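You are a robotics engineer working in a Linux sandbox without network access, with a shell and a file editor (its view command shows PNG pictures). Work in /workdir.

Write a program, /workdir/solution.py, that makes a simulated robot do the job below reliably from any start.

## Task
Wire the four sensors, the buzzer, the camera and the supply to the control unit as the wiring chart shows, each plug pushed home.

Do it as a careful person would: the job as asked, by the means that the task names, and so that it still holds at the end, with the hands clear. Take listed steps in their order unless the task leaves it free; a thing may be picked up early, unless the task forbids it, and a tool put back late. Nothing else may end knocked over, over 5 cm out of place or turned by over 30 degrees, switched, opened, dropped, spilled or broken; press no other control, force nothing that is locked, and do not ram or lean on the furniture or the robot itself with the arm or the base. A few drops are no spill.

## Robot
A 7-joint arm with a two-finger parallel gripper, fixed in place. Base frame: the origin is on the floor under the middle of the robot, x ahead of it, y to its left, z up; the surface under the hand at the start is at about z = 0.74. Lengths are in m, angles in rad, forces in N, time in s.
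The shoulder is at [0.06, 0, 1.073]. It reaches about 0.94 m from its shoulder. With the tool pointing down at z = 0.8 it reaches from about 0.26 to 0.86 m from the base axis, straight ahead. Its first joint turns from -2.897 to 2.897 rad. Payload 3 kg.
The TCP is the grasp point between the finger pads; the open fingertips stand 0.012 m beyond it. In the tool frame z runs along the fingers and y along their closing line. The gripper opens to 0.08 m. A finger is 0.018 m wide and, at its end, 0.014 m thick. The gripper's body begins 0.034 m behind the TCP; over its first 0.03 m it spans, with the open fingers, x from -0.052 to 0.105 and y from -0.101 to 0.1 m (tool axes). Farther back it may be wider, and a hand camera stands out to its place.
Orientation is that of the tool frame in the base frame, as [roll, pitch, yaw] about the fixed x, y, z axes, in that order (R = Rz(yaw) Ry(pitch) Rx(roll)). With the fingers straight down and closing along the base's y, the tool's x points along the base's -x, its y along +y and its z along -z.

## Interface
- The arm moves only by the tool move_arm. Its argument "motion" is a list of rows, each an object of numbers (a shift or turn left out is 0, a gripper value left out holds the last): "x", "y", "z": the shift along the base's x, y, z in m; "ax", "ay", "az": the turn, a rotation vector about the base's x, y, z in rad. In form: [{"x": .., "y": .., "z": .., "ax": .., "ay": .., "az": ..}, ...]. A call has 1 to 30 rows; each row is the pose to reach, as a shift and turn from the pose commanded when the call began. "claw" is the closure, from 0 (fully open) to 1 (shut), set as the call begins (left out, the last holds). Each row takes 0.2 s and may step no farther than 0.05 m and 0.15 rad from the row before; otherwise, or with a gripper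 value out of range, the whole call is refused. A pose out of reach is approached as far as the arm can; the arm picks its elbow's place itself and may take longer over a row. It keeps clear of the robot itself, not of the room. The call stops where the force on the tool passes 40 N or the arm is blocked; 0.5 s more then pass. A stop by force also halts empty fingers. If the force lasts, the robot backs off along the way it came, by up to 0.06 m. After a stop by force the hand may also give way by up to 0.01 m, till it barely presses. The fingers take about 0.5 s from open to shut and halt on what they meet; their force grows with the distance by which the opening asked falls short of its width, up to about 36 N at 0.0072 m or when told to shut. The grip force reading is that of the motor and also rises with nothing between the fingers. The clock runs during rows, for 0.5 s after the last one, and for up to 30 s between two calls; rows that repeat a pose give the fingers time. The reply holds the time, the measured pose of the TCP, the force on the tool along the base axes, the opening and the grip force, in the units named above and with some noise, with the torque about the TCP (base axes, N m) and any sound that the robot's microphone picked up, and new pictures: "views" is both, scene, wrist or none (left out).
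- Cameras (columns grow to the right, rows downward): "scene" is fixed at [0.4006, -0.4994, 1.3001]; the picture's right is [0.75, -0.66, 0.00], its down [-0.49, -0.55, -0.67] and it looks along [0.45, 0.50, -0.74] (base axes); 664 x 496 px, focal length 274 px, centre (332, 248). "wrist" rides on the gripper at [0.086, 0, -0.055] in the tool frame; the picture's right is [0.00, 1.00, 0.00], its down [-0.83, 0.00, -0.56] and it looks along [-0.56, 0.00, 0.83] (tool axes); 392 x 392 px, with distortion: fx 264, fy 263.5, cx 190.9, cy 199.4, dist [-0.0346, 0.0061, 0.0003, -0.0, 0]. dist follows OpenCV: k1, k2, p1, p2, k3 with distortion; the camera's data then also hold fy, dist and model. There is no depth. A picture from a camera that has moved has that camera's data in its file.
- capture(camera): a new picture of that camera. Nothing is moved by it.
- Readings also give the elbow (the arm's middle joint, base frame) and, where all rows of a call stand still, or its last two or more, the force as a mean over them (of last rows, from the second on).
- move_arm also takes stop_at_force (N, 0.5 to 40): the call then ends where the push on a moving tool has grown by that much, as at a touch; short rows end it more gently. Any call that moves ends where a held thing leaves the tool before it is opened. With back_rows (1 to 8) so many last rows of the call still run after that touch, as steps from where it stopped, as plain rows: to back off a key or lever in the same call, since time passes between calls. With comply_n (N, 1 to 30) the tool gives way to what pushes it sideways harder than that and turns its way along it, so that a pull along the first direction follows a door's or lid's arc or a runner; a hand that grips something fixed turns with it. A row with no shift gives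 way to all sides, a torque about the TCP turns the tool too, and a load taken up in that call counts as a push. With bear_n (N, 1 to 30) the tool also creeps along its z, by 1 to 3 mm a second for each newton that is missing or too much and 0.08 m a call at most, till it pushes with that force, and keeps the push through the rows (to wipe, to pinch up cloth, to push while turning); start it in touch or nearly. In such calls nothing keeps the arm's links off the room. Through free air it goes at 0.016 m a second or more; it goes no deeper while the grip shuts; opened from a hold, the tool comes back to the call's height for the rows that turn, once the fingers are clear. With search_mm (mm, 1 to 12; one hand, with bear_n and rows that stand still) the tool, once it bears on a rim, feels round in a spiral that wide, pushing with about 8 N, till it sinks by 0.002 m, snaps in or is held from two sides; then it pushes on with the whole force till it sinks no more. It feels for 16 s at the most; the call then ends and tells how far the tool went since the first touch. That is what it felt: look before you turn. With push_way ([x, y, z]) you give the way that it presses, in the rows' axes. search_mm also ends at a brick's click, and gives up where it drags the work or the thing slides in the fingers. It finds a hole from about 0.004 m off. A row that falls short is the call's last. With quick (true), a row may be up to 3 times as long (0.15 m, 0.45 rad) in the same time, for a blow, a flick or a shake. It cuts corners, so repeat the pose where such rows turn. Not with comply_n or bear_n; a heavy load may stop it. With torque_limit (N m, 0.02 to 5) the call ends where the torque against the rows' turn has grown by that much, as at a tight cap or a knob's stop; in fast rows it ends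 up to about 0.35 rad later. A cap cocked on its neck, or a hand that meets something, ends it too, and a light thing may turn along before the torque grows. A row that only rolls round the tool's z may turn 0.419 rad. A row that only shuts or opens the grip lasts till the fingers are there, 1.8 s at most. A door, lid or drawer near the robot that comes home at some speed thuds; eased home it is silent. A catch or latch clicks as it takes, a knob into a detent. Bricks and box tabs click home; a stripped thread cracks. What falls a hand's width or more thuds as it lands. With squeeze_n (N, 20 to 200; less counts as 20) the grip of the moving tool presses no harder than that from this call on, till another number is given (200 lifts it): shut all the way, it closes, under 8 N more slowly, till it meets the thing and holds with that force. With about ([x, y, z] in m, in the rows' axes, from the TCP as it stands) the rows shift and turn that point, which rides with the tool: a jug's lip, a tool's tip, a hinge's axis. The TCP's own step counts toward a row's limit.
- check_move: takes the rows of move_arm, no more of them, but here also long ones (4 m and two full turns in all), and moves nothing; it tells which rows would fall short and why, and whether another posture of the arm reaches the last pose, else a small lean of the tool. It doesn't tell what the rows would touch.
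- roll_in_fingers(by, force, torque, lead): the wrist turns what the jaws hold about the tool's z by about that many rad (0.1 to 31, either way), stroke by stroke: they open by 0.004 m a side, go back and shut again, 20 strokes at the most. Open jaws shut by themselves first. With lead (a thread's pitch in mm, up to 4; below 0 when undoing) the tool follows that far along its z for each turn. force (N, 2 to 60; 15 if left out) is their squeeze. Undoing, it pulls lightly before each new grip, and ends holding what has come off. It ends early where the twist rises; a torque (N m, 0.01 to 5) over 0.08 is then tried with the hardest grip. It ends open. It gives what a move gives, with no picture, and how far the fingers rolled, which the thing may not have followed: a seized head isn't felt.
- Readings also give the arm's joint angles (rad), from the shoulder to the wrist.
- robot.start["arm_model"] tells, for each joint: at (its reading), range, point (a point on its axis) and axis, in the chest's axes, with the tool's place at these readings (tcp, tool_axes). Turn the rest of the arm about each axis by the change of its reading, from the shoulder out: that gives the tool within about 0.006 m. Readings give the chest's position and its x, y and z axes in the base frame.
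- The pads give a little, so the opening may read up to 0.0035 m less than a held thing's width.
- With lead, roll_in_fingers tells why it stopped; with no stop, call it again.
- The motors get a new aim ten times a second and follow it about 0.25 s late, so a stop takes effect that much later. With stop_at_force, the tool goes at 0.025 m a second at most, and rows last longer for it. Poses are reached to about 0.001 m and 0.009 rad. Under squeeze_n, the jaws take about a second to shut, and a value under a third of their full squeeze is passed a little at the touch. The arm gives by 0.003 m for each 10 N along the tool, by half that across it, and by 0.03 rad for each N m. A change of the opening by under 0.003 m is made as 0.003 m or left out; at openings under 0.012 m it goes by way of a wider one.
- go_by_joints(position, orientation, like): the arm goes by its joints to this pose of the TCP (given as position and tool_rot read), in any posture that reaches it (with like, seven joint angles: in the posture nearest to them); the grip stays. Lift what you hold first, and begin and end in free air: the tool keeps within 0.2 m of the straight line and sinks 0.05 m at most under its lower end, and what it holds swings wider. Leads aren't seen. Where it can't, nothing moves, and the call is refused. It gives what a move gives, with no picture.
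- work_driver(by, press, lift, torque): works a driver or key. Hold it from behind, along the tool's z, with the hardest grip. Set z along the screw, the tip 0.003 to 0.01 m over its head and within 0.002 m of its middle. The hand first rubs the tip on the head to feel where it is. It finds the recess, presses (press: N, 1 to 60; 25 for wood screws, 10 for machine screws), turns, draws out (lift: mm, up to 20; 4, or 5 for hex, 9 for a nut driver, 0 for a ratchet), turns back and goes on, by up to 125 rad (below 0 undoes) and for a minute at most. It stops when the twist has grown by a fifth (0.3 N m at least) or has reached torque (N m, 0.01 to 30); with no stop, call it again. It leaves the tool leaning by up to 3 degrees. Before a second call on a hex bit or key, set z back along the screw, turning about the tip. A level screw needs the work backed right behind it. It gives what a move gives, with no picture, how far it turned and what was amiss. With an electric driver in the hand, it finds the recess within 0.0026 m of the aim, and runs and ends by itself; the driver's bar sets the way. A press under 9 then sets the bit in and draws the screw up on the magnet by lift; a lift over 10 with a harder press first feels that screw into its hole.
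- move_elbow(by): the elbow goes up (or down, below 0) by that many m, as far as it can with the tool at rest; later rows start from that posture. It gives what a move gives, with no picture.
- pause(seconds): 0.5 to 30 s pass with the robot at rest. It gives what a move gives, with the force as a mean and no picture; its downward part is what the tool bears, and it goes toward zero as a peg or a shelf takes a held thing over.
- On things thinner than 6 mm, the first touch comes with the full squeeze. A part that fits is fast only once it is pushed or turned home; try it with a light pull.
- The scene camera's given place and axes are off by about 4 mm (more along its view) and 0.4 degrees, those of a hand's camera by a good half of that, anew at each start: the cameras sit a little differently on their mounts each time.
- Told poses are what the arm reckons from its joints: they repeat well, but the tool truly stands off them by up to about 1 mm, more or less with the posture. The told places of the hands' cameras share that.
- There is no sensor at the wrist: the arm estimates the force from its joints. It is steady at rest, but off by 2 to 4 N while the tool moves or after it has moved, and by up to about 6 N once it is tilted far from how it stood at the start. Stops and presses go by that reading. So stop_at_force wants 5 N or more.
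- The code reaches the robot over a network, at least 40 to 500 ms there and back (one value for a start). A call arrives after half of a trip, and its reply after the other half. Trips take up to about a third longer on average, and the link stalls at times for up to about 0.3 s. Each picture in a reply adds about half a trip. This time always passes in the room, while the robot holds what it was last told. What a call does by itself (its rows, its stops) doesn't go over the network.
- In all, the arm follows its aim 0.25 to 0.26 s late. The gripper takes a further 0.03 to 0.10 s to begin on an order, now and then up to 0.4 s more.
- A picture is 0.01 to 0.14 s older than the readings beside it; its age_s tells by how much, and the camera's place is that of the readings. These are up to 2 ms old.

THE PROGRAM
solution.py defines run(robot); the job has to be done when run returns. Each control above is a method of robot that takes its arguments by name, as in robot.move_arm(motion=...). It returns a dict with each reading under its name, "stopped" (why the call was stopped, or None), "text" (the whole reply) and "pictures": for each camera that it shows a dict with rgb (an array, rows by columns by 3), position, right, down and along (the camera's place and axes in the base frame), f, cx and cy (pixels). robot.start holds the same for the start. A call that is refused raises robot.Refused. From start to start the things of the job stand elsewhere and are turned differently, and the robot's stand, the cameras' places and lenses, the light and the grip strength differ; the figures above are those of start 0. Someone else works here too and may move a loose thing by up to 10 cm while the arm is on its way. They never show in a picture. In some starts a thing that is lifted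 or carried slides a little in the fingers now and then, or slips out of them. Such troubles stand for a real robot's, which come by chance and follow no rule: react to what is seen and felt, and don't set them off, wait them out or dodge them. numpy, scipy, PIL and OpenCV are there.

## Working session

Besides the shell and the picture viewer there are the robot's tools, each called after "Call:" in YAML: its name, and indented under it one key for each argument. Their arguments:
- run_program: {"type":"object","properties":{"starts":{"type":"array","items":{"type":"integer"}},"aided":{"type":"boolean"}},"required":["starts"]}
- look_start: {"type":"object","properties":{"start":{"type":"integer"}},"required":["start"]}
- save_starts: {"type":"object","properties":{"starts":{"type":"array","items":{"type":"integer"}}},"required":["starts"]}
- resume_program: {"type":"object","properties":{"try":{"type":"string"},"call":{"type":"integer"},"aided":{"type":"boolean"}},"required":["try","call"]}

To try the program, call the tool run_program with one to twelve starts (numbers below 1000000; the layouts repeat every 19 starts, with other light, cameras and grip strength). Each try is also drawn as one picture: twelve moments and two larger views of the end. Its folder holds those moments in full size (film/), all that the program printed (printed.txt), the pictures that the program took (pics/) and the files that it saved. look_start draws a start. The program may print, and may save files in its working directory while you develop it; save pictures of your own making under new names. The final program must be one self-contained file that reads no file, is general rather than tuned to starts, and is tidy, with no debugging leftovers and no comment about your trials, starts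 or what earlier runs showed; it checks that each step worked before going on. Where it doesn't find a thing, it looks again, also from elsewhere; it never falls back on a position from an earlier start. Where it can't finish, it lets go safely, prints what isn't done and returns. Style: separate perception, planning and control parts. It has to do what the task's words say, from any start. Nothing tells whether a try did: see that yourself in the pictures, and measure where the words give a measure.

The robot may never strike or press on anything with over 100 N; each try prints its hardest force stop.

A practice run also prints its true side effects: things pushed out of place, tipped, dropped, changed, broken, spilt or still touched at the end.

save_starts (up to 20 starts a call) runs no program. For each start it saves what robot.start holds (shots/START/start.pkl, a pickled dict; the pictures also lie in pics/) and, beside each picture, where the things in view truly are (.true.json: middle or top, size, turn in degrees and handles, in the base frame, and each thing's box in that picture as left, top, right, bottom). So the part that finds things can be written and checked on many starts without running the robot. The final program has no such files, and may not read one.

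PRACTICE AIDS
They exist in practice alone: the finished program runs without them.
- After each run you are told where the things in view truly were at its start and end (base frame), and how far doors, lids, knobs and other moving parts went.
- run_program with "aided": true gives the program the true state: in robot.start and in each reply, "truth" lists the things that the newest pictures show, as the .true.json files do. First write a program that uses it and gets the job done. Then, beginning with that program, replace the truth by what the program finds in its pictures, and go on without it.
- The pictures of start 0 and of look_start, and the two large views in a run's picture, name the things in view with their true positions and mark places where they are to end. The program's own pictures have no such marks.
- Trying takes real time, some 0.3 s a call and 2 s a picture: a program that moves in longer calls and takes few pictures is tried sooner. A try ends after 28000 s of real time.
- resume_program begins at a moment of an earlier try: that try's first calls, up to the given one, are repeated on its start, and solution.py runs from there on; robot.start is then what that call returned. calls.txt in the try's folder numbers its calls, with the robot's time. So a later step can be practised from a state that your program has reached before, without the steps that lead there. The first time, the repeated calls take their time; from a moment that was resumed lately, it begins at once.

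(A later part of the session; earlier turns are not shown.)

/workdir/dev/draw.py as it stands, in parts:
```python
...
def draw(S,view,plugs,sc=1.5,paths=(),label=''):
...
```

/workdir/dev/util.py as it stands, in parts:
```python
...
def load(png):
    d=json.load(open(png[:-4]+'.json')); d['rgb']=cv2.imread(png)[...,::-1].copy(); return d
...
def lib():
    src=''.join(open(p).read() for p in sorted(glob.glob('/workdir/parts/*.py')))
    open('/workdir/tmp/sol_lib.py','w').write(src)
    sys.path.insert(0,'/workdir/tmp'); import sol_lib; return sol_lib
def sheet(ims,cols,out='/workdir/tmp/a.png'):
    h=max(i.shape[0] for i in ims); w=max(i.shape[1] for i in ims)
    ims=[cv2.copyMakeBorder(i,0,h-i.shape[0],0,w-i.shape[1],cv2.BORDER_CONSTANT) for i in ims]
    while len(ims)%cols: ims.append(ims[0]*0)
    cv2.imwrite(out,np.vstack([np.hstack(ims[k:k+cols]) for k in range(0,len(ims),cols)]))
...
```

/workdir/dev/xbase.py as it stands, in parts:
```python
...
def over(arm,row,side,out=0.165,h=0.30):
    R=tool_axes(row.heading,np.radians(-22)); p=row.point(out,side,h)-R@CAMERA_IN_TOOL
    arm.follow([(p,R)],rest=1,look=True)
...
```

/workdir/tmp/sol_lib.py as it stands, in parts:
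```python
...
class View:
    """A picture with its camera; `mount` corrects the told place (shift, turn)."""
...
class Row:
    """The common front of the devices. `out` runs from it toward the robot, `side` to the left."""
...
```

```bash
cd /workdir && ls && wc -l parts/* dev/* && cat parts/00_head.py parts/10_camera.py parts/20_row.py
```

```text
dev
parts
pics
runs
shots
solution.py
start0
tmp
   53 parts/00_head.py
   48 parts/10_camera.py
  131 parts/20_row.py
  187 parts/30_plugs.py
   68 parts/60_arm.py
   28 dev/base.py
   21 dev/cam.py
   15 dev/draw.py
   13 dev/sheet.py
   27 dev/util.py
   23 dev/x1.py
   16 dev/x2.py
   23 dev/x3.py
   40 dev/xbase.py
  693 total
"""Wire a parking aid: seven leads, fourteen plugs, each pushed home.

Perception finds the row of sockets, the plugs and the run of the cords in the
pictures of the hand camera. Planning chooses the next lead, its plug and the
grip. Control moves the arm and checks each step by sight, feel and sound.
"""
from dataclasses import dataclass, field

import cv2
import numpy as np
from scipy import ndimage, optimize
from scipy.spatial.transform import Rotation

# ---------------------------------------------------------------------------
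# The job and the shapes of its parts (m)
# ---------------------------------------------------------------------------

# The sockets as they stand in their row, with their spacing to the left of its middle.
SOCKETS = {
    'sensor A': 0.345, 'sensor B': 0.290, 'sensor C': 0.235, 'sensor D': 0.180,
    'unit A': 0.114, 'unit B': 0.076, 'unit C': 0.038, 'unit D': 0.0,
    'unit BUZZ': -0.038, 'unit CAM': -0.076, 'unit 12V': -0.114,
    'buzzer': -0.187, 'camera': -0.257, 'supply': -0.336,
}
# The wiring chart: the colour of the lead, its left socket and its right socket.
CHART = [
    ('black', 'sensor A', 'unit A'), ('black', 'sensor B', 'unit B'),
    ('black', 'sensor C', 'unit C'), ('black', 'sensor D', 'unit D'),
    ('blue', 'unit BUZZ', 'buzzer'), ('yellow', 'unit CAM', 'camera'),
    ('red', 'unit 12V', 'supply'),
]
TABLE_Z = 0.74
SOCKET_HEIGHT = 0.034
RING_INNER, RING_OUTER = 0.0032, 0.0096
DEVICE_HEIGHT = 0.055
BODY_HALF_LENGTH, BODY_HALF_WIDTH = 0.015, 0.008
PLUG_HALF_LENGTH = 0.025            # from the middle to the pin's tip, or to where the cord begins
CORD_LENGTH = 0.37
COLOURS = ('black', 'blue', 'yellow', 'red')
UP = np.array([0.0, 0.0, 1.0])


def ahead(heading):
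    return np.array([np.cos(heading), np.sin(heading), 0.0])


def left_of(heading):
    return np.array([-np.sin(heading), np.cos(heading), 0.0])


def wrap(angle):
    return (angle + np.pi) % (2 * np.pi) - np.pi


# ---------------------------------------------------------------------------
# Perception: the camera
# ---------------------------------------------------------------------------

class View:
    """A picture with its camera; `mount` corrects the told place (shift, turn)."""

    def __init__(self, picture, mount=None):
        self.picture = picture
        self.rgb = np.ascontiguousarray(picture['rgb'], np.uint8)
        self.axes = np.array([picture['right'], picture['down'], picture['along']], float)
        self.place = np.array(picture['position'], float)
        if mount is not None:
            self.place = self.place + mount[:3] @ self.axes
            self.axes = Rotation.from_rotvec(mount[3:]).as_matrix() @ self.axes
        self.matrix = np.array([[picture['f'], 0, picture['cx']],
                                [0, picture.get('fy', picture['f']), picture['cy']],
                                [0, 0, 1.0]])
        self.dist = np.array(picture.get('dist', np.zeros(5)), float)

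    def project(self, points):
        local = (np.asarray(points) - self.place) @ self.axes.T
        depth = np.maximum(local[..., 2], 1e-4)
        x, y = local[..., 0] / depth, local[..., 1] / depth
        r2 = np.minimum(x * x + y * y, 3.0)
        gain = 1 + r2 * (self.dist[0] + r2 * self.dist[1])
        skew = 2 * (self.dist[2] * y + self.dist[3] * x)
        return np.stack([self.matrix[0, 0] * (x * (gain + skew) + self.dist[3] * r2) + self.matrix[0, 2],
                         self.matrix[1, 1] * (y * (gain + skew) + self.dist[2] * r2) + self.matrix[1, 2]], -1)

    def on_level(self, pixels, z):
        """Where the rays through these pixels meet the level z."""
        pixels = np.asarray(pixels, float)
        flat = cv2.undistortPoints(pixels.reshape(-1, 1, 2), self.matrix, self.dist).reshape(-1, 2)
        rays = np.c_[flat, np.ones(len(flat))] @ self.axes
        reach = (z - self.place[2]) / np.minimum(rays[:, 2], -0.05)
        return (self.place + reach[:, None] * rays).reshape(pixels.shape[:-1] + (3,))

    def sample(self, image, points, outside=0.0):
        """The values of an image of this view at a 2-D array of points in the room."""
        pixels = self.project(points).astype(np.float32)
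        return cv2.remap(image, pixels[..., 0], pixels[..., 1], cv2.INTER_LINEAR,
                         borderMode=cv2.BORDER_CONSTANT, borderValue=outside)

    def grey(self):
        return cv2.cvtColor(self.rgb, cv2.COLOR_RGB2GRAY).astype(np.float32)


# ---------------------------------------------------------------------------
# Perception: the row of sockets
# ---------------------------------------------------------------------------

@dataclass
class Row:
    """The common front of the devices. `out` runs from it toward the robot, `side` to the left."""
    middle: np.ndarray
    heading: float
    sides: dict = field(default_factory=lambda: dict(SOCKETS))

    @property
    def table(self):
        return self.middle[2] - SOCKET_HEIGHT

    def point(self, out, side, height):
        return (self.middle - out * ahead(self.heading) + side * left_of(self.heading)
                + (height - SOCKET_HEIGHT) * UP)

    def socket(self, name):
        return self.point(0.0, self.sides[name], SOCKET_HEIGHT)

    def out(self, points):
        return (self.middle[:2] - np.asarray(points)[..., :2]) @ ahead(self.heading)[:2]

    def side(self, points):
        return (np.asarray(points)[..., :2] - self.middle[:2]) @ left_of(self.heading)[:2]


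def ring_candidates(view):
    """Places at socket height that look like a light ring on black, with their scores."""
    grey = view.grey()
    rows, columns = grey.shape
    points = view.on_level(np.dstack(np.meshgrid(np.arange(columns), np.arange(rows))),
                           TABLE_Z + SOCKET_HEIGHT)
    pixels = view.project(points).astype(np.float32)
    rise = (view.project(points + 0.01 * UP) - pixels).astype(np.float32) / 0.01
    angles = np.arange(12) * np.pi / 6
    gaze = np.arctan2(view.axes[2, 1], view.axes[2, 0])
    score = np.zeros_like(grey)
    for heading in gaze + np.radians(np.arange(-60, 61, 20)):
        run = (view.project(points + 0.01 * left_of(heading)) - pixels).astype(np.float32) / 0.01

        def circle(radius):
            return np.array([cv2.remap(grey, pixels + run * float(radius * np.cos(a))
                                       + rise * float(radius * np.sin(a)), None, cv2.INTER_LINEAR)
                             for a in angles])

        ring, around = circle((RING_INNER + RING_OUTER) / 2), circle(RING_OUTER + 0.0035)
        light, dark = ring.mean(0), around.mean(0)
        contrast = light - dark - ring.std(0) - around.std(0) + 0.7 * (light - np.maximum(grey, dark))
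        score = np.maximum(score, contrast / (light + dark + 10))
    near = np.linalg.norm(points - view.place, axis=-1) < 0.8
    peaks = (score == ndimage.maximum_filter(score, 7)) & (score > 0.15) & near
    best = np.argsort(-score[peaks])[:40]
    return points[peaks][best], score[peaks][best]


def guess_row(points, weights):
    """The row whose spacing fits the ring candidates best, and how much of it they support."""
    spacing = np.array(list(SOCKETS.values()))
    best, support = None, 0.0
    for first in points:
        for second in points:
            span = first - second
            heading = np.arctan2(-span[0], span[1])
            if not 0.03 < np.linalg.norm(span) < 0.3 or ahead(heading) @ first < 0.3:
                continue
            side, out = (points - first) @ left_of(heading), (points - first) @ ahead(heading)
            miss = np.hypot(side[None, :, None] + spacing[:, None, None] - spacing, 0.7 * out[None, :, None])
            fits = (weights[None, :, None] * np.exp(-(miss / 0.006) ** 2)).max(1).sum(1)
            if fits.max() > support:
                support = fits.max()
                best = Row(first - spacing[fits.argmax()] * left_of(heading), heading)
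    return best, support


def locate_ring(view, row, name, slack=0.008):
    """The pixel at the middle of this socket's ring, or None where no free ring is seen there."""
    pitch = 0.0004
    half = int(0.013 / pitch)
    steps = np.arange(-half - int(slack / pitch), half + int(slack / pitch) + 1) * pitch
    sideways, upward = np.meshgrid(steps, steps)
    centre = row.socket(name)
    patch = view.sample(view.grey(), centre + sideways[..., None] * left_of(row.heading)
                        + upward[..., None] * UP)
    radius = np.hypot(*np.mgrid[-half:half + 1, -half:half + 1]) * pitch
    ring = cv2.GaussianBlur(((radius > RING_INNER) & (radius < RING_OUTER)).astype(np.float32), (0, 0), 1.8)
    match = cv2.matchTemplate(patch, ring, cv2.TM_CCOEFF_NORMED)
    i, j = np.unravel_index(match.argmax(), match.shape)
    if match[i, j] < 0.9 or not (0 < i < len(match) - 1 and 0 < j < len(match) - 1):
        return None

    def summit(a, b, c):
        return 0.5 * (a - c) / (a - 2 * b + c)

    up = steps[half + i] + pitch * summit(*match[i - 1:i + 2, j])
    side = steps[half + j] + pitch * summit(*match[i, j - 1:j + 2])
    return view.project(centre + side * left_of(row.heading) + up * UP)


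def adjust_row(pictures, row, mount):
    """Fit the row, each socket and the camera's mount to the rings in these pictures.

    Returns the row, the mount and the names of the sockets that were seen.
    """
    names = list(SOCKETS)
    sightings = []
    for picture in pictures:
        view = View(picture, mount)
        rings = {name: locate_ring(view, row, name) for name in names}
        sightings.append({name: pixel for name, pixel in rings.items() if pixel is not None})
    spacing = np.array(list(SOCKETS.values()))

    def unpack(x):
        return Row(x[:3], x[3], dict(zip(names, spacing + x[10:]))), x[4:10]

    def misfit(x):
        trial, trial_mount = unpack(x)
        parts = [(x[2:3] - TABLE_Z - SOCKET_HEIGHT) / 0.003, x[4:7] / 0.003, x[7:10] / 0.006, x[10:] / 0.001]
        for picture, rings in zip(pictures, sightings):
            if rings:
                seen = View(picture, trial_mount).project([trial.socket(name) for name in rings])
                parts.append(((seen - np.array(list(rings.values()))) / 0.4).ravel())
        return np.concatenate(parts)

    start = np.r_[row.middle, row.heading, mount, np.zeros(len(names))]
    fit = optimize.least_squares(misfit, start, loss='soft_l1', x_scale=0.001)
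    return (*unpack(fit.x), {name for rings in sightings for name in rings})
```

```bash
cd /workdir && cat parts/30_plugs.py parts/60_arm.py
```

```text
# ---------------------------------------------------------------------------
# Perception: plugs
# ---------------------------------------------------------------------------

@dataclass(eq=False)
class Plug:
    colour: str
    middle: np.ndarray
    heading: float          # the way its pin points
    pitch: float = 0.0      # positive with the pin raised
    score: float = 1.0

    @property
    def axis(self):
        return np.cos(self.pitch) * ahead(self.heading) + np.sin(self.pitch) * UP

    @property
    def tail(self):
        return self.middle - PLUG_HALF_LENGTH * self.axis

    def points(self, local):
        """Points given as (along the pin, to the left, up) in the base frame."""
        return place_points(np.r_[self.middle, self.heading, self.pitch][None], local)[0]

    def distance(self, other):
        """How far the two ends of the plug lie from those of another, on average."""
        turn = PLUG_HALF_LENGTH * (self.axis - other.axis)[:2]
        shift = (self.middle - other.middle)[:2]
        return (np.linalg.norm(shift + turn) + np.linalg.norm(shift - turn)) / 2


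def seated_plug(row, name, colour, gap=0.0):
    return Plug(colour, row.point(BODY_HALF_LENGTH + gap, row.sides[name], SOCKET_HEIGHT), row.heading)


def place_points(poses, local):
    """Local points for each pose (x, y, z, heading, pitch): an array of poses by points by 3."""
    heading, pitch = poses[:, 3], poses[:, 4]
    flat = np.stack([np.cos(heading), np.sin(heading), 0 * heading], -1)
    left = np.stack([-np.sin(heading), np.cos(heading), 0 * heading], -1)
    cos, sin = np.cos(pitch)[:, None], np.sin(pitch)[:, None]
    frames = np.stack([cos * flat + sin * UP, left, cos * UP - sin * flat], 1)
    return poses[:, None, :3] + np.asarray(local, float) @ frames


def lattice(*ranges):
    return np.stack(np.meshgrid(*ranges, indexing='ij'), -1).reshape(-1, len(ranges))


def ramp(values, low, high):
    return np.clip((values - low) / (high - low), 0, 1).astype(np.float32)


class Sight:
    """A view from above with the fingers wide open, sorted into the colours of the leads."""

    def __init__(self, view, row):
        self.view, self.row = view, row
        rows, columns = view.rgb.shape[:2]
        pixels = np.dstack(np.meshgrid(np.arange(columns), np.arange(rows)))
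        on_table = view.on_level(pixels, row.table)
        self.scale = (view.place[2] - row.table) / view.matrix[0, 0]
        slope = (pixels - view.matrix[:2, 2]) / view.matrix[0, 0]
        fingers = (slope[..., 1] > 0.24) & (np.abs(slope[..., 0]) > 0.3)
        out = row.out(on_table)
        self.valid = (~fingers & (out > 0.003)).astype(np.float32)
        rgb = cv2.GaussianBlur(view.rgb.astype(np.float32), (0, 0), 0.6)
        rgb /= np.median(rgb[~fingers & (out > 0.03) & (out < 0.3)], axis=0) + 1
        red, green, blue = rgb.transpose(2, 0, 1)
        total = red + green + blue + 0.3
        self.masks = {'red': ramp((red - np.maximum(green, blue)) / total, 0.10, 0.26),
                      'yellow': ramp((np.minimum(red, green) - blue) / total, 0.07, 0.17),
                      'blue': ramp((blue - np.maximum(red, 0.8 * green)) / total, 0.05, 0.15)}
        coloured = np.max(list(self.masks.values()), axis=0)
        value = np.maximum(rgb.max(2), coloured)
        width = int(0.045 / self.scale) | 1
        bare = cv2.morphologyEx(cv2.GaussianBlur(np.minimum(value * (1 - coloured), 1.25), (0, 0), 1.5),
                                cv2.MORPH_CLOSE, np.ones((width, width), np.uint8))
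        shade = value / np.maximum(cv2.blur(bare, (width // 2, width // 2)), 0.15)
        level = np.log(value + 0.08)
        # Black plastic may shine as light as the table and shadows may be dark, but only things have
        # sharp edges: `edge` is +1 on the dark side of one, -1 on its light side and 0 where it is smooth.
        edge = np.tanh((cv2.GaussianBlur(level, (0, 0), 0.003 / self.scale) - level) / 0.1)
        self.outlines = {colour: (2 * mask - 1) * self.valid for colour, mask in self.masks.items()}
        self.outlines['black'] = (edge * (1 - coloured) - coloured) * self.valid
        self.faces = {colour: mask * self.valid for colour, mask in self.masks.items()}
        self.masks = dict(self.faces, black=ramp(shade, 0.72, 0.5) * ramp(edge, 0.0, 0.6) * self.valid)
        self.faces['black'] = ramp(shade, 1.0, 0.7) * (1 - coloured) * self.valid
        self.metal = ramp(-edge, 0.2, 0.9) * ramp(shade, 0.6, 1.1) * (1 - coloured) * self.valid

    def sees(self, points):
        return self.view.sample(self.valid, np.atleast_3d(points).reshape(1, -1, 3))[0] > 0.99


# Points on the model of a plug, as (along the pin, to the left, up).
RIM_POINTS = np.vstack([lattice(np.linspace(-0.0115, 0.0115, 7), [-BODY_HALF_WIDTH, BODY_HALF_WIDTH], [0]),
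                        lattice([-BODY_HALF_LENGTH, BODY_HALF_LENGTH], [-0.0056, -0.0046, 0.0046, 0.0056], [0])])
RIM_NORMALS = np.sign(RIM_POINTS) * (np.abs(RIM_POINTS) == [BODY_HALF_LENGTH, BODY_HALF_WIDTH, 1])
FACE_POINTS = lattice([-0.011, -0.0055, 0, 0.0055, 0.011], [-0.0045, 0, 0.0045], [BODY_HALF_WIDTH])
SLEEVE_POINTS = np.array([[-0.018, -0.0018, 0], [-0.018, 0.0018, 0], [-0.020, -0.0014, 0],
                          [-0.020, 0.0014, 0], [-0.022, 0, 0], [-0.0245, 0, 0]])
PIN_POINTS = np.array([[0.0195, 0, 0.001], [0.021, 0, 0.001], [0.0225, 0, 0.001]])


def plug_score(sight, colour, poses):
    """How well the picture shows a plug at each pose: near 1 for a free one, under 0.5 for none."""
    def mean(image, points):
        return sight.view.sample(image, points).mean(1)

    edges = place_points(poses, RIM_POINTS)
    normals = place_points(poses, RIM_NORMALS) - poses[:, None, :3]
    faces_camera = np.einsum('pkd,pkd->pk', normals, sight.view.place - edges) > 0
    edges[..., 2] += np.where(faces_camera, -0.0065, 0.0065)
    inside = mean(sight.outlines[colour], edges - 0.0009 * normals)
    outside = mean(sight.outlines[colour], edges + 0.0017 * normals)
    return (0.28 * (inside - outside) + 0.14 * mean(sight.faces[colour], place_points(poses, FACE_POINTS))
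            + 0.16 * mean(sight.masks['black'], place_points(poses, SLEEVE_POINTS))
            + 0.14 * mean(sight.metal, place_points(poses, PIN_POINTS)))


def fit_plug(sights, plug, steps=(0.002, 0.001, 0.0005)):
    """The pose near this one that fits the pictures best; several views also tell height and pitch."""
    pose, score = np.r_[plug.middle, plug.heading, plug.pitch], 0.0
    flat_z = sights[0].row.table + BODY_HALF_WIDTH
    spatial = [-1, 0, 1] if len(sights) > 1 else [0]
    moves = lattice([-1, 0, 1], [-1, 0, 1], spatial, [-1, 0, 1], spatial) * [1, 1, 1, 35, 35]
    for step in steps:
        for _ in range(6):
            poses = pose + step * moves
            scores = np.mean([plug_score(sight, plug.colour, poses) for sight in sights], axis=0)
            sunk = np.maximum(flat_z - poses[:, 2] + BODY_HALF_LENGTH * np.abs(np.sin(poses[:, 4])), 0)
            merit = scores - 20 * sunk - 3 * np.abs(poses[:, 2] - flat_z) - 0.05 * np.abs(poses[:, 4])
            best = int(np.argmax(merit - 1e-6 * np.abs(moves).sum(1)))
            pose, score = poses[best], scores[best]
            if not moves[best].any():
                break
    return Plug(plug.colour, pose[:3], wrap(pose[3]), pose[4], float(score))


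def overlap(first, second):
    """The share of one plug's body that lies within the other's, seen from above."""
    offset = first.points(FACE_POINTS) - second.middle
    return np.mean((np.abs(offset @ ahead(second.heading)) < BODY_HALF_LENGTH)
                   & (np.abs(offset @ left_of(second.heading)) < BODY_HALF_WIDTH))


def distinct(plugs):
    kept = []
    for plug in sorted(plugs, key=lambda plug: -plug.score):
        if all(overlap(plug, other) < 0.25 for other in kept if other.colour == plug.colour):
            kept.append(plug)
    return kept


def plug_candidates(sight, colour, count):
    """Rough poses of plugs, from their top, sleeve and pin in a flat map of the table."""
    row, pitch, reach = sight.row, 0.0015, 18
    height = sight.view.place[2] - row.table
    grid = row.point(np.arange(0.40, -0.01, -pitch)[:, None, None],
                     row.side(sight.view.place) + np.arange(-height, height, pitch)[None, :, None],
                     BODY_HALF_WIDTH)
    top = grid + BODY_HALF_WIDTH * UP
    layers = [(sight.view.sample(sight.outlines[colour], top), RIM_POINTS - 0.0007 * RIM_NORMALS, 0.35),
              (sight.view.sample(sight.faces[colour], top), FACE_POINTS, 0.25),
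              (sight.view.sample(sight.masks['black'], grid), SLEEVE_POINTS, 0.22),
              (cv2.dilate(sight.view.sample(sight.metal, grid), np.ones((2, 2), np.uint8)), PIN_POINTS, 0.18)]
    turns = np.radians(np.arange(0, 360, 10))
    scores = np.zeros((len(turns),) + grid.shape[:2], np.float32)
    for score, turn in zip(scores, turns):
        for layer, points, weight in layers:
            kernel = np.zeros((2 * reach + 1,) * 2, np.float32)
            cells = np.round(Plug(colour, np.zeros(3), turn).points(points)[:, :2] / pitch).astype(int) + reach
            np.add.at(kernel, tuple(cells.T), weight / len(points))
            score += cv2.filter2D(layer, -1, kernel, borderType=cv2.BORDER_CONSTANT)
    best = scores.max(0)
    peaks = np.argwhere((best == ndimage.maximum_filter(best, 5)) & (best > 0.5))
    peaks = sorted(map(tuple, peaks), key=lambda peak: -best[peak])[:count]
    return [Plug(colour, grid[peak], row.heading + turns[scores[:, peak[0], peak[1]].argmax()]) for peak in peaks]


def find_plugs(sight, colours=COLOURS):
    """The plugs that lie on the table in this picture, the clearest first."""
    found = [fit_plug([sight], guess, (0.0015, 0.0007)) for colour in colours
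             for guess in plug_candidates(sight, colour, 50 if colour == 'black' else 8)]
    return distinct([plug for plug in found if plug.score > 0.5])


# ---------------------------------------------------------------------------
# Control: the arm
# ---------------------------------------------------------------------------

def tool_axes(heading, lean=0.0):
    """The tool with its fingers down, tipped forward by `lean`, its camera facing `heading`."""
    upright = np.column_stack([-ahead(heading), left_of(heading), -UP])
    return Rotation.from_rotvec(-lean * left_of(heading)).as_matrix() @ upright


class Arm:
    """Moves the tool to poses of the base frame and keeps the last readings."""

    def __init__(self, robot):
        self.robot = robot
        self.reply = robot.start
        self.mount = np.zeros(6)
        self.take_aim()

    @property
    def position(self):
        return np.array(self.reply['position'], float)

    @property
    def axes(self):
        return Rotation.from_euler('xyz', self.reply['tool_rot']).as_matrix()

    def take_aim(self):
        self.aim_position, self.aim_axes = self.position, self.axes

    def rows(self, poses, step=0.04):
        rows, position, axes = [], self.aim_position, self.aim_axes
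        for next_position, next_axes in poses:
            turn = Rotation.from_matrix(next_axes @ axes.T).as_rotvec()
            count = int(max(1, np.ceil(np.linalg.norm(next_position - position) / step),
                            np.ceil(np.linalg.norm(turn) / 0.13)))
            for share in np.arange(1, count + 1) / count:
                rows.append((position + share * (next_position - position),
                             Rotation.from_rotvec(share * turn).as_matrix() @ axes))
            position, axes = next_position, next_axes
        return rows

    def motion(self, rows):
        return [dict(zip(('x', 'y', 'z', 'ax', 'ay', 'az'), map(float, np.r_[
            position - self.aim_position, Rotation.from_matrix(axes @ self.aim_axes.T).as_rotvec()])))
            for position, axes in rows]

    def follow(self, poses, step=0.04, rest=0, look=False, **options):
        rows = self.rows(poses, step)
        rows += rows[-1:] * rest
        while rows:
            batch, rows = rows[:30], rows[30:]
            views = {'views': 'wrist'} if look and not rows else {}
            self.reply = self.robot.move_arm(motion=self.motion(batch), **views, **options)
            if self.reply['stopped']:
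                self.take_aim()
                return False
            self.aim_position, self.aim_axes = batch[-1]
        return True

    def reaches(self, position, axes):
        reply = self.robot.check_move(motion=self.motion([(position, axes)]))
        return not reply.get('would fall short')

    def look(self):
        return View(self.robot.capture(camera='wrist')['pictures']['wrist'], self.mount)
```

```bash
cd /workdir && cat dev/util.py dev/draw.py dev/xbase.py tmp/t5.py; ls runs | tail -40
```

```text
import json,glob,os,cv2,numpy as np,pickle,sys,types
def load(png):
    d=json.load(open(png[:-4]+'.json')); d['rgb']=cv2.imread(png)[...,::-1].copy(); return d
def pics(run): return sorted(glob.glob(f'/workdir/runs/{run}/pics/*_wrist.png'))
def lib():
    src=''.join(open(p).read() for p in sorted(glob.glob('/workdir/parts/*.py')))
    open('/workdir/tmp/sol_lib.py','w').write(src)
    sys.path.insert(0,'/workdir/tmp'); import sol_lib; return sol_lib
def sheet(ims,cols,out='/workdir/tmp/a.png'):
    h=max(i.shape[0] for i in ims); w=max(i.shape[1] for i in ims)
    ims=[cv2.copyMakeBorder(i,0,h-i.shape[0],0,w-i.shape[1],cv2.BORDER_CONSTANT) for i in ims]
    while len(ims)%cols: ims.append(ims[0]*0)
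    cv2.imwrite(out,np.vstack([np.hstack(ims[k:k+cols]) for k in range(0,len(ims),cols)]))
def up(png,sc=1.0,label=True):
    im=cv2.imread(png)
    if im.shape[1]==392: im=im[::-1,::-1]
    im=cv2.resize(im,None,fx=sc,fy=sc,interpolation=cv2.INTER_CUBIC)
    if label: cv2.putText(im,os.path.basename(png)[:-10],(5,18),0,0.6,(0,255,0),2)
    return im
if __name__=='__main__':
    run,cols,sc=sys.argv[1],int(sys.argv[2]),float(sys.argv[3])
    P=sorted(glob.glob(f'/workdir/runs/{run}/pics/*.png'))
    num=lambda p:int(os.path.basename(p).split('_')[0])
    sel=[]
    for a in sys.argv[4:]:
        lo,hi=(a.split('-')+[a])[:2]; sel+=[p for p in P if int(lo)<=num(p)<=int(hi)]
    sheet([up(p,sc) for p in sel],cols)
import cv2,numpy as np
COL={'black':(255,255,255),'red':(255,0,255),'yellow':(0,140,255),'blue':(255,255,0)}
def draw(S,view,plugs,sc=1.5,paths=(),label=''):
    im=cv2.resize(view.rgb[...,::-1],None,fx=sc,fy=sc,interpolation=cv2.INTER_CUBIC)[::-1,::-1].copy()
    H,W=im.shape[:2]
    def px(P): 
        q=(view.project(P)+0.5)*sc-0.5
        return np.round(np.stack([W-1-q[...,0],H-1-q[...,1]],-1)).astype(np.int32)
    for k,p in enumerate(paths):
        cv2.polylines(im,[px(p)],False,[(0,255,0),(0,0,255),(255,128,0),(255,0,255)][k%4],1)
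    for k,p in enumerate(plugs):
        c=px(p.points([[.015,.008,.008],[.025,0,0],[.015,-.008,.008],[-.015,-.008,.008],[-.015,.008,.008]]))
        cv2.polylines(im,[c],True,COL[p.colour],1); cv2.putText(im,f'{k}:{p.score:.2f}',tuple(map(int,c[1]+[-15,-4])),0,0.38,(0,255,0),1)
    cv2.putText(im,label,(5,18),0,0.6,(0,255,0),2)
    return im
CAMERA_IN_TOOL=np.array([0.086,0,-0.055])
LOG=open('log.txt','w')
def log(*a): print(*a,file=LOG,flush=True)
def show(tag,arm):
    r=arm.reply
    log(tag,{k:v for k,v in r.items() if k not in('text','pictures','truth','joint angles','elbow','chest position','chest axes',"joints allow a turn about the tool's z of",'wrist_torque','tool_rot')})
def survey(robot,arm):
    row,sup=guess_row(*ring_candidates(View(robot.start['pictures']['wrist'])))
    pics=[]
    for side,yaw in [(0.27,-20),(0.2,20),(0.03,-25),(0.03,25),(-0.18,-20),(-0.26,20)]:
        arm.follow([(row.point(0.12,side,0.17),tool_axes(row.heading+np.radians(yaw)))],rest=1,look=True)
        pics.append(arm.reply['pictures']['wrist'])
    for k in range(2):
        row,arm.mount,seen=adjust_row(pics,row,arm.mount)
    log(row.middle.round(4),np.degrees(row.heading),(arm.mount*1000).round(1),len(seen))
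    import pickle; pickle.dump((row.middle,row.heading,row.sides,arm.mount),open('row.pkl','wb'))
    return row
def over(arm,row,side,out=0.165,h=0.30):
    R=tool_axes(row.heading,np.radians(-22)); p=row.point(out,side,h)-R@CAMERA_IN_TOOL
    arm.follow([(p,R)],rest=1,look=True)
def plugs(arm):
    return [t for t in arm.reply['truth'] if 'plug' in t['name']]
def tpick(arm,row,k,lean=np.radians(12)):
    t=plugs(arm)[k]; h=np.radians(t['yaw']+90); log('pick',t)
    g=np.array(t['centre'])-0.010*ahead(h); g[2]=row.table+0.0175
    R=tool_axes(h,lean)
    arm.follow([(g+0.05*UP,R)],rest=1,look=True,claw=0.62)
    arm.follow([(g,R)],step=0.015,rest=1); show('down',arm)
    arm.follow([(g,R)],rest=2,claw=1,look=True); show('grip',arm)
    return arm.position[2]-row.table-0.008,g,R
def tinsert(arm,row,name,dz,lean=np.radians(12),off=(0,0)):
    R=tool_axes(row.heading,lean)
    p=row.point(0.042,row.sides[name]+off[0],SOCKET_HEIGHT+dz+off[1])
    arm.follow([(p,R)],step=0.02,rest=2,look=True); show('pre',arm); log('aim',p.round(4))
    arm.reply=arm.robot.move_arm(motion=[{}]*2,bear_n=30,search_mm=5,push_way=ahead(row.heading).tolist(),views='wrist'); show('push',arm)
    log(arm.reply['text'][-600:]); log(row.out(arm.position),row.side(arm.position)-row.sides[name])
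    arm.reply=arm.robot.move_arm(motion=[{}]*2); show('still',arm)
    arm.take_aim()
    arm.follow([(arm.position,R)],rest=2,claw=0.72); show('open',arm)
    arm.follow([(arm.position+0.06*UP,R)],step=0.02,rest=1,look=True); show('up',arm)
import sys,time; sys.path.insert(0,'dev')
from util import *; from draw import draw
S=lib()
ims=[];E=[];bad=[]
for s in [2,4,5,6,12,14,16,22,35,37]:
    mid,hd,sides,mount=pickle.load(open(f'runs/007_start{s}/row.pkl','rb')); row=S.Row(mid,hd,sides)
    T=pickle.load(open(f'runs/007_start{s}/over.pkl','rb'))
    for k,(pic,tr) in enumerate(T):
        t0=time.time(); v=S.View(pic,mount); si=S.Sight(v,row); P=S.find_plugs(si); dt=time.time()-t0
        TP=[S.Plug(t['name'].split()[0],np.array(t['centre']),np.radians(t['yaw']+90)) for t in tr if 'plug' in t['name']]
        flag=''
        for t in TP:
            if si.sees(t.points([[.027,.01,0],[.027,-.01,0],[-.027,.01,0],[-.027,-.01,0]])[None]).all():
                c=[p for p in P if p.colour==t.colour and p.distance(t)<0.006]
                if c: d=c[0].middle-t.middle; E.append([d@S.ahead(t.heading)*1000,d@S.left_of(t.heading)*1000,np.degrees(S.wrap(c[0].heading-t.heading)),c[0].score])
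                else: flag+=' miss'
        for p in P:
            if p.colour in('black','blue') and not any(p.distance(t)<0.006 for t in TP): flag+=f' false{p.score:.2f}'
        if flag: print(s,k,flag,round(dt,2)); bad.append(draw(S,v,P,1.2,label=f'{s}.{k}'))
E=np.array(E); print(len(E),E.mean(0).round(2),E.std(0).round(2),np.abs(E).max(0).round(2),E[:,3].min(),dt)
if bad: sheet(bad[:8],4)
002_start0
003_start0
005_start7
005_start8
006_start0
007_start12
007_start14
007_start16
007_start2
007_start22
007_start35
007_start37
007_start4
007_start5
007_start6
```

```bash
cd /workdir && ls runs/007_start5 runs/007_start5/pics; cat solution.py | tail -40; cat runs/007_start5/log.txt | head -50; cat runs/007_start5/calls.txt | head -50
```

```text
runs/007_start5:
calls.txt
film
film.png
hand.pkl
log.txt
over.pkl
pics
printed.txt
row.pkl
solution.py

runs/007_start5/pics:
000_scene.json
000_scene.png
000_wrist.json
000_wrist.png
001_wrist.json
001_wrist.png
002_wrist.json
002_wrist.png
003_wrist.json
003_wrist.png
005_wrist.json
005_wrist.png
006_wrist.json
006_wrist.png
007_wrist.json
007_wrist.png
009_wrist.json
009_wrist.png
010_wrist.json
010_wrist.png
011_wrist.json
011_wrist.png
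013_wrist.json
013_wrist.png
014_wrist.json
014_wrist.png
015_wrist.json
015_wrist.png
018_wrist.json
018_wrist.png
019_wrist.json
019_wrist.png
020_wrist.json
020_wrist.png
022_wrist.json
022_wrist.png
023_wrist.json
023_wrist.png
024_wrist.json
024_wrist.png
025_wrist.json
025_wrist.png
    t=plugs(arm)[k]; h=np.radians(t['yaw']+90); log('pick',t)
    g=np.array(t['centre'])-0.010*ahead(h); g[2]=row.table+0.0175
    R=tool_axes(h,lean)
    arm.follow([(g+0.05*UP,R)],rest=1,look=True,claw=0.62)
    arm.follow([(g,R)],step=0.015,rest=1); show('down',arm)
    arm.follow([(g,R)],rest=2,claw=1,look=True); show('grip',arm)
    return arm.position[2]-row.table-0.008,g,R
def tinsert(arm,row,name,dz,lean=np.radians(12),off=(0,0)):
    R=tool_axes(row.heading,lean)
    p=row.point(0.042,row.sides[name]+off[0],SOCKET_HEIGHT+dz+off[1])
    arm.follow([(p,R)],step=0.02,rest=2,look=True); show('pre',arm); log('aim',p.round(4))
    arm.reply=arm.robot.move_arm(motion=[{}]*2,bear_n=30,search_mm=5,push_way=ahead(row.heading).tolist(),views='wrist'); show('push',arm)
    log(arm.reply['text'][-600:]); log(row.out(arm.position),row.side(arm.position)-row.sides[name])
    arm.reply=arm.robot.move_arm(motion=[{}]*2); show('still',arm)
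    arm.take_aim()
    arm.follow([(arm.position,R)],rest=2,claw=0.72); show('open',arm)
    arm.follow([(arm.position+0.06*UP,R)],step=0.02,rest=1,look=True); show('up',arm)
def run(robot):
    import pickle
    arm=Arm(robot); row=survey(robot,arm)
    T=[]
    for side in (-0.27,-0.09,0.09,0.27):
        over(arm,row,side,0.17,0.28); T.append((arm.reply['pictures']['wrist'],arm.reply['truth']))
    t=plugs(arm)[2]; c=np.array(t['centre'])
    over(arm,row,row.side(c),row.out(c)+0.01,0.19); T.append((arm.reply['pictures']['wrist'],arm.reply['truth']))
    pickle.dump(T,open('over.pkl','wb'))
    k=int(np.argmin([np.linalg.norm(np.array(p['centre'])-c) for p in plugs(arm)]))
    log('before',t['centre'],plugs(arm)[k]['centre'])
    dz,g,R=tpick(arm,row,k)
    H=[]
    def rel(tag):
        p=min(plugs(arm),key=lambda p:np.linalg.norm(np.array(p['centre'])-arm.position))
        h=np.arctan2(arm.axes[1,1],arm.axes[0,1])-np.pi/2; d=np.array(p['centre'])-arm.position
        log('rel',tag,(np.array([d@ahead(h),d@left_of(h),d[2]])*1000).round(1),p['tilt'],round(p['yaw']+90-np.degrees(h)),arm.reply['gripper_width'],arm.reply['stopped'],arm.reply.get('heard'))
        H.append({k:v for k,v in arm.reply.items()})
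    rel('grip')
    for i,d in enumerate([(0,0,0.08),(0,0.08,0.08),(0,-0.08,0.08),(0,0.0,0.03),(0,0,0.1),(0,0,0.03)]):
        arm.follow([(g+d[1]*left_of(row.heading)+d[2]*UP,R)],rest=1,look=True); rel(i)
    pickle.dump(H,open('hand.pkl','wb'))
    arm.follow([(g+0.002*UP,R)],rest=1); arm.follow([(g,R)],rest=2,claw=0.6); arm.follow([(g+0.1*UP,R)])
[0.5093 0.4941 0.7744] 45.023458096470776 [0.6 0.5 0.9 0.6 1.5 0.4] 14
before [0.271, 0.478, 0.748] [0.271, 0.478, 0.748]
pick {'name': 'black plug', 'centre': [0.271, 0.478, 0.748], 'size': [0.016, 0.016, 0.05], 'yaw': -39.0, 'tilt': 90, 'foot_top_z': [0.74, 0.756]}
down {'stopped': None, 't': 25.9, 'position': [0.2648, 0.47, 0.7579], 'wrist_force': [-0.8, -0.1, -0.4], 'gripper_width': 0.0301, 'grip_force': 0.1}
grip {'stopped': None, 't': 27.3, 'position': [0.2648, 0.4699, 0.758], 'wrist_force': [-0.8, -0.2, -0.2], 'mean force': [-0.81, -0.17, -0.27], 'gripper_width': 0.0149, 'grip_force': 43.9}
rel grip [ 10.2   0.3 -10. ] 90 0 0.0149 None None
rel 0 [  9.8   0.2 -10.1] 90 0 0.0149 None None
rel 1 [ 10.   -0.1 -10. ] 90 0 0.0149 None None
rel 2 [10.7  0.4 -9.4] 90 0 0.0149 None None
rel 3 [ 10.3   0.1 -10. ] 90 0 0.0149 None None
rel 4 [ 10.6   0.2 -10.1] 90 0 0.0149 None None
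rel 5 [ 10.5   0.  -10. ] 90 0 0.0149 None None
1 2.5 s move_arm
2 4.6 s move_arm
3 6.8 s move_arm
4 9.0 s move_arm
5 11.2 s move_arm
6 13.2 s move_arm
7 15.2 s move_arm
8 17.0 s move_arm
9 19.0 s move_arm
10 20.8 s move_arm
11 22.4 s move_arm
12 24.3 s move_arm
13 25.9 s move_arm
14 27.3 s move_arm
15 28.5 s move_arm
16 29.7 s move_arm
17 31.3 s move_arm
18 32.8 s move_arm
19 34.0 s move_arm
20 35.2 s move_arm
21 36.2 s move_arm
22 37.4 s move_arm
23 38.6 s move_arm
```

View /workdir/start0/pics/000_scene.png

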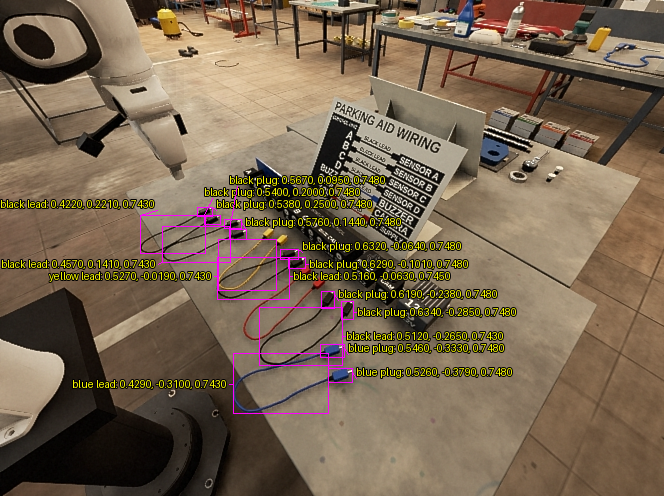

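```bash
cd /workdir && cat > tmp/t6.py <<'E'
import sys,time; sys.path.insert(0,'dev')
from util import *; from draw import draw
S=lib()
ims=[]
for s in map(int,sys.argv[1:]):
    mid,hd,sides,mount=pickle.load(open(f'runs/007_start{s}/row.pkl','rb')); row=S.Row(mid,hd,sides)
    T=pickle.load(open(f'runs/007_start{s}/over.pkl','rb'))
    for k,(pic,tr) in enumerate(T[:4][::-1]):
        ims.append(draw(S,S.View(pic,mount),[],1.1,label=f'{s}.{3-k}'))
sheet(ims,4)
E
python3 tmp/t6.py 2 5 6
```

```text
(no output)
```

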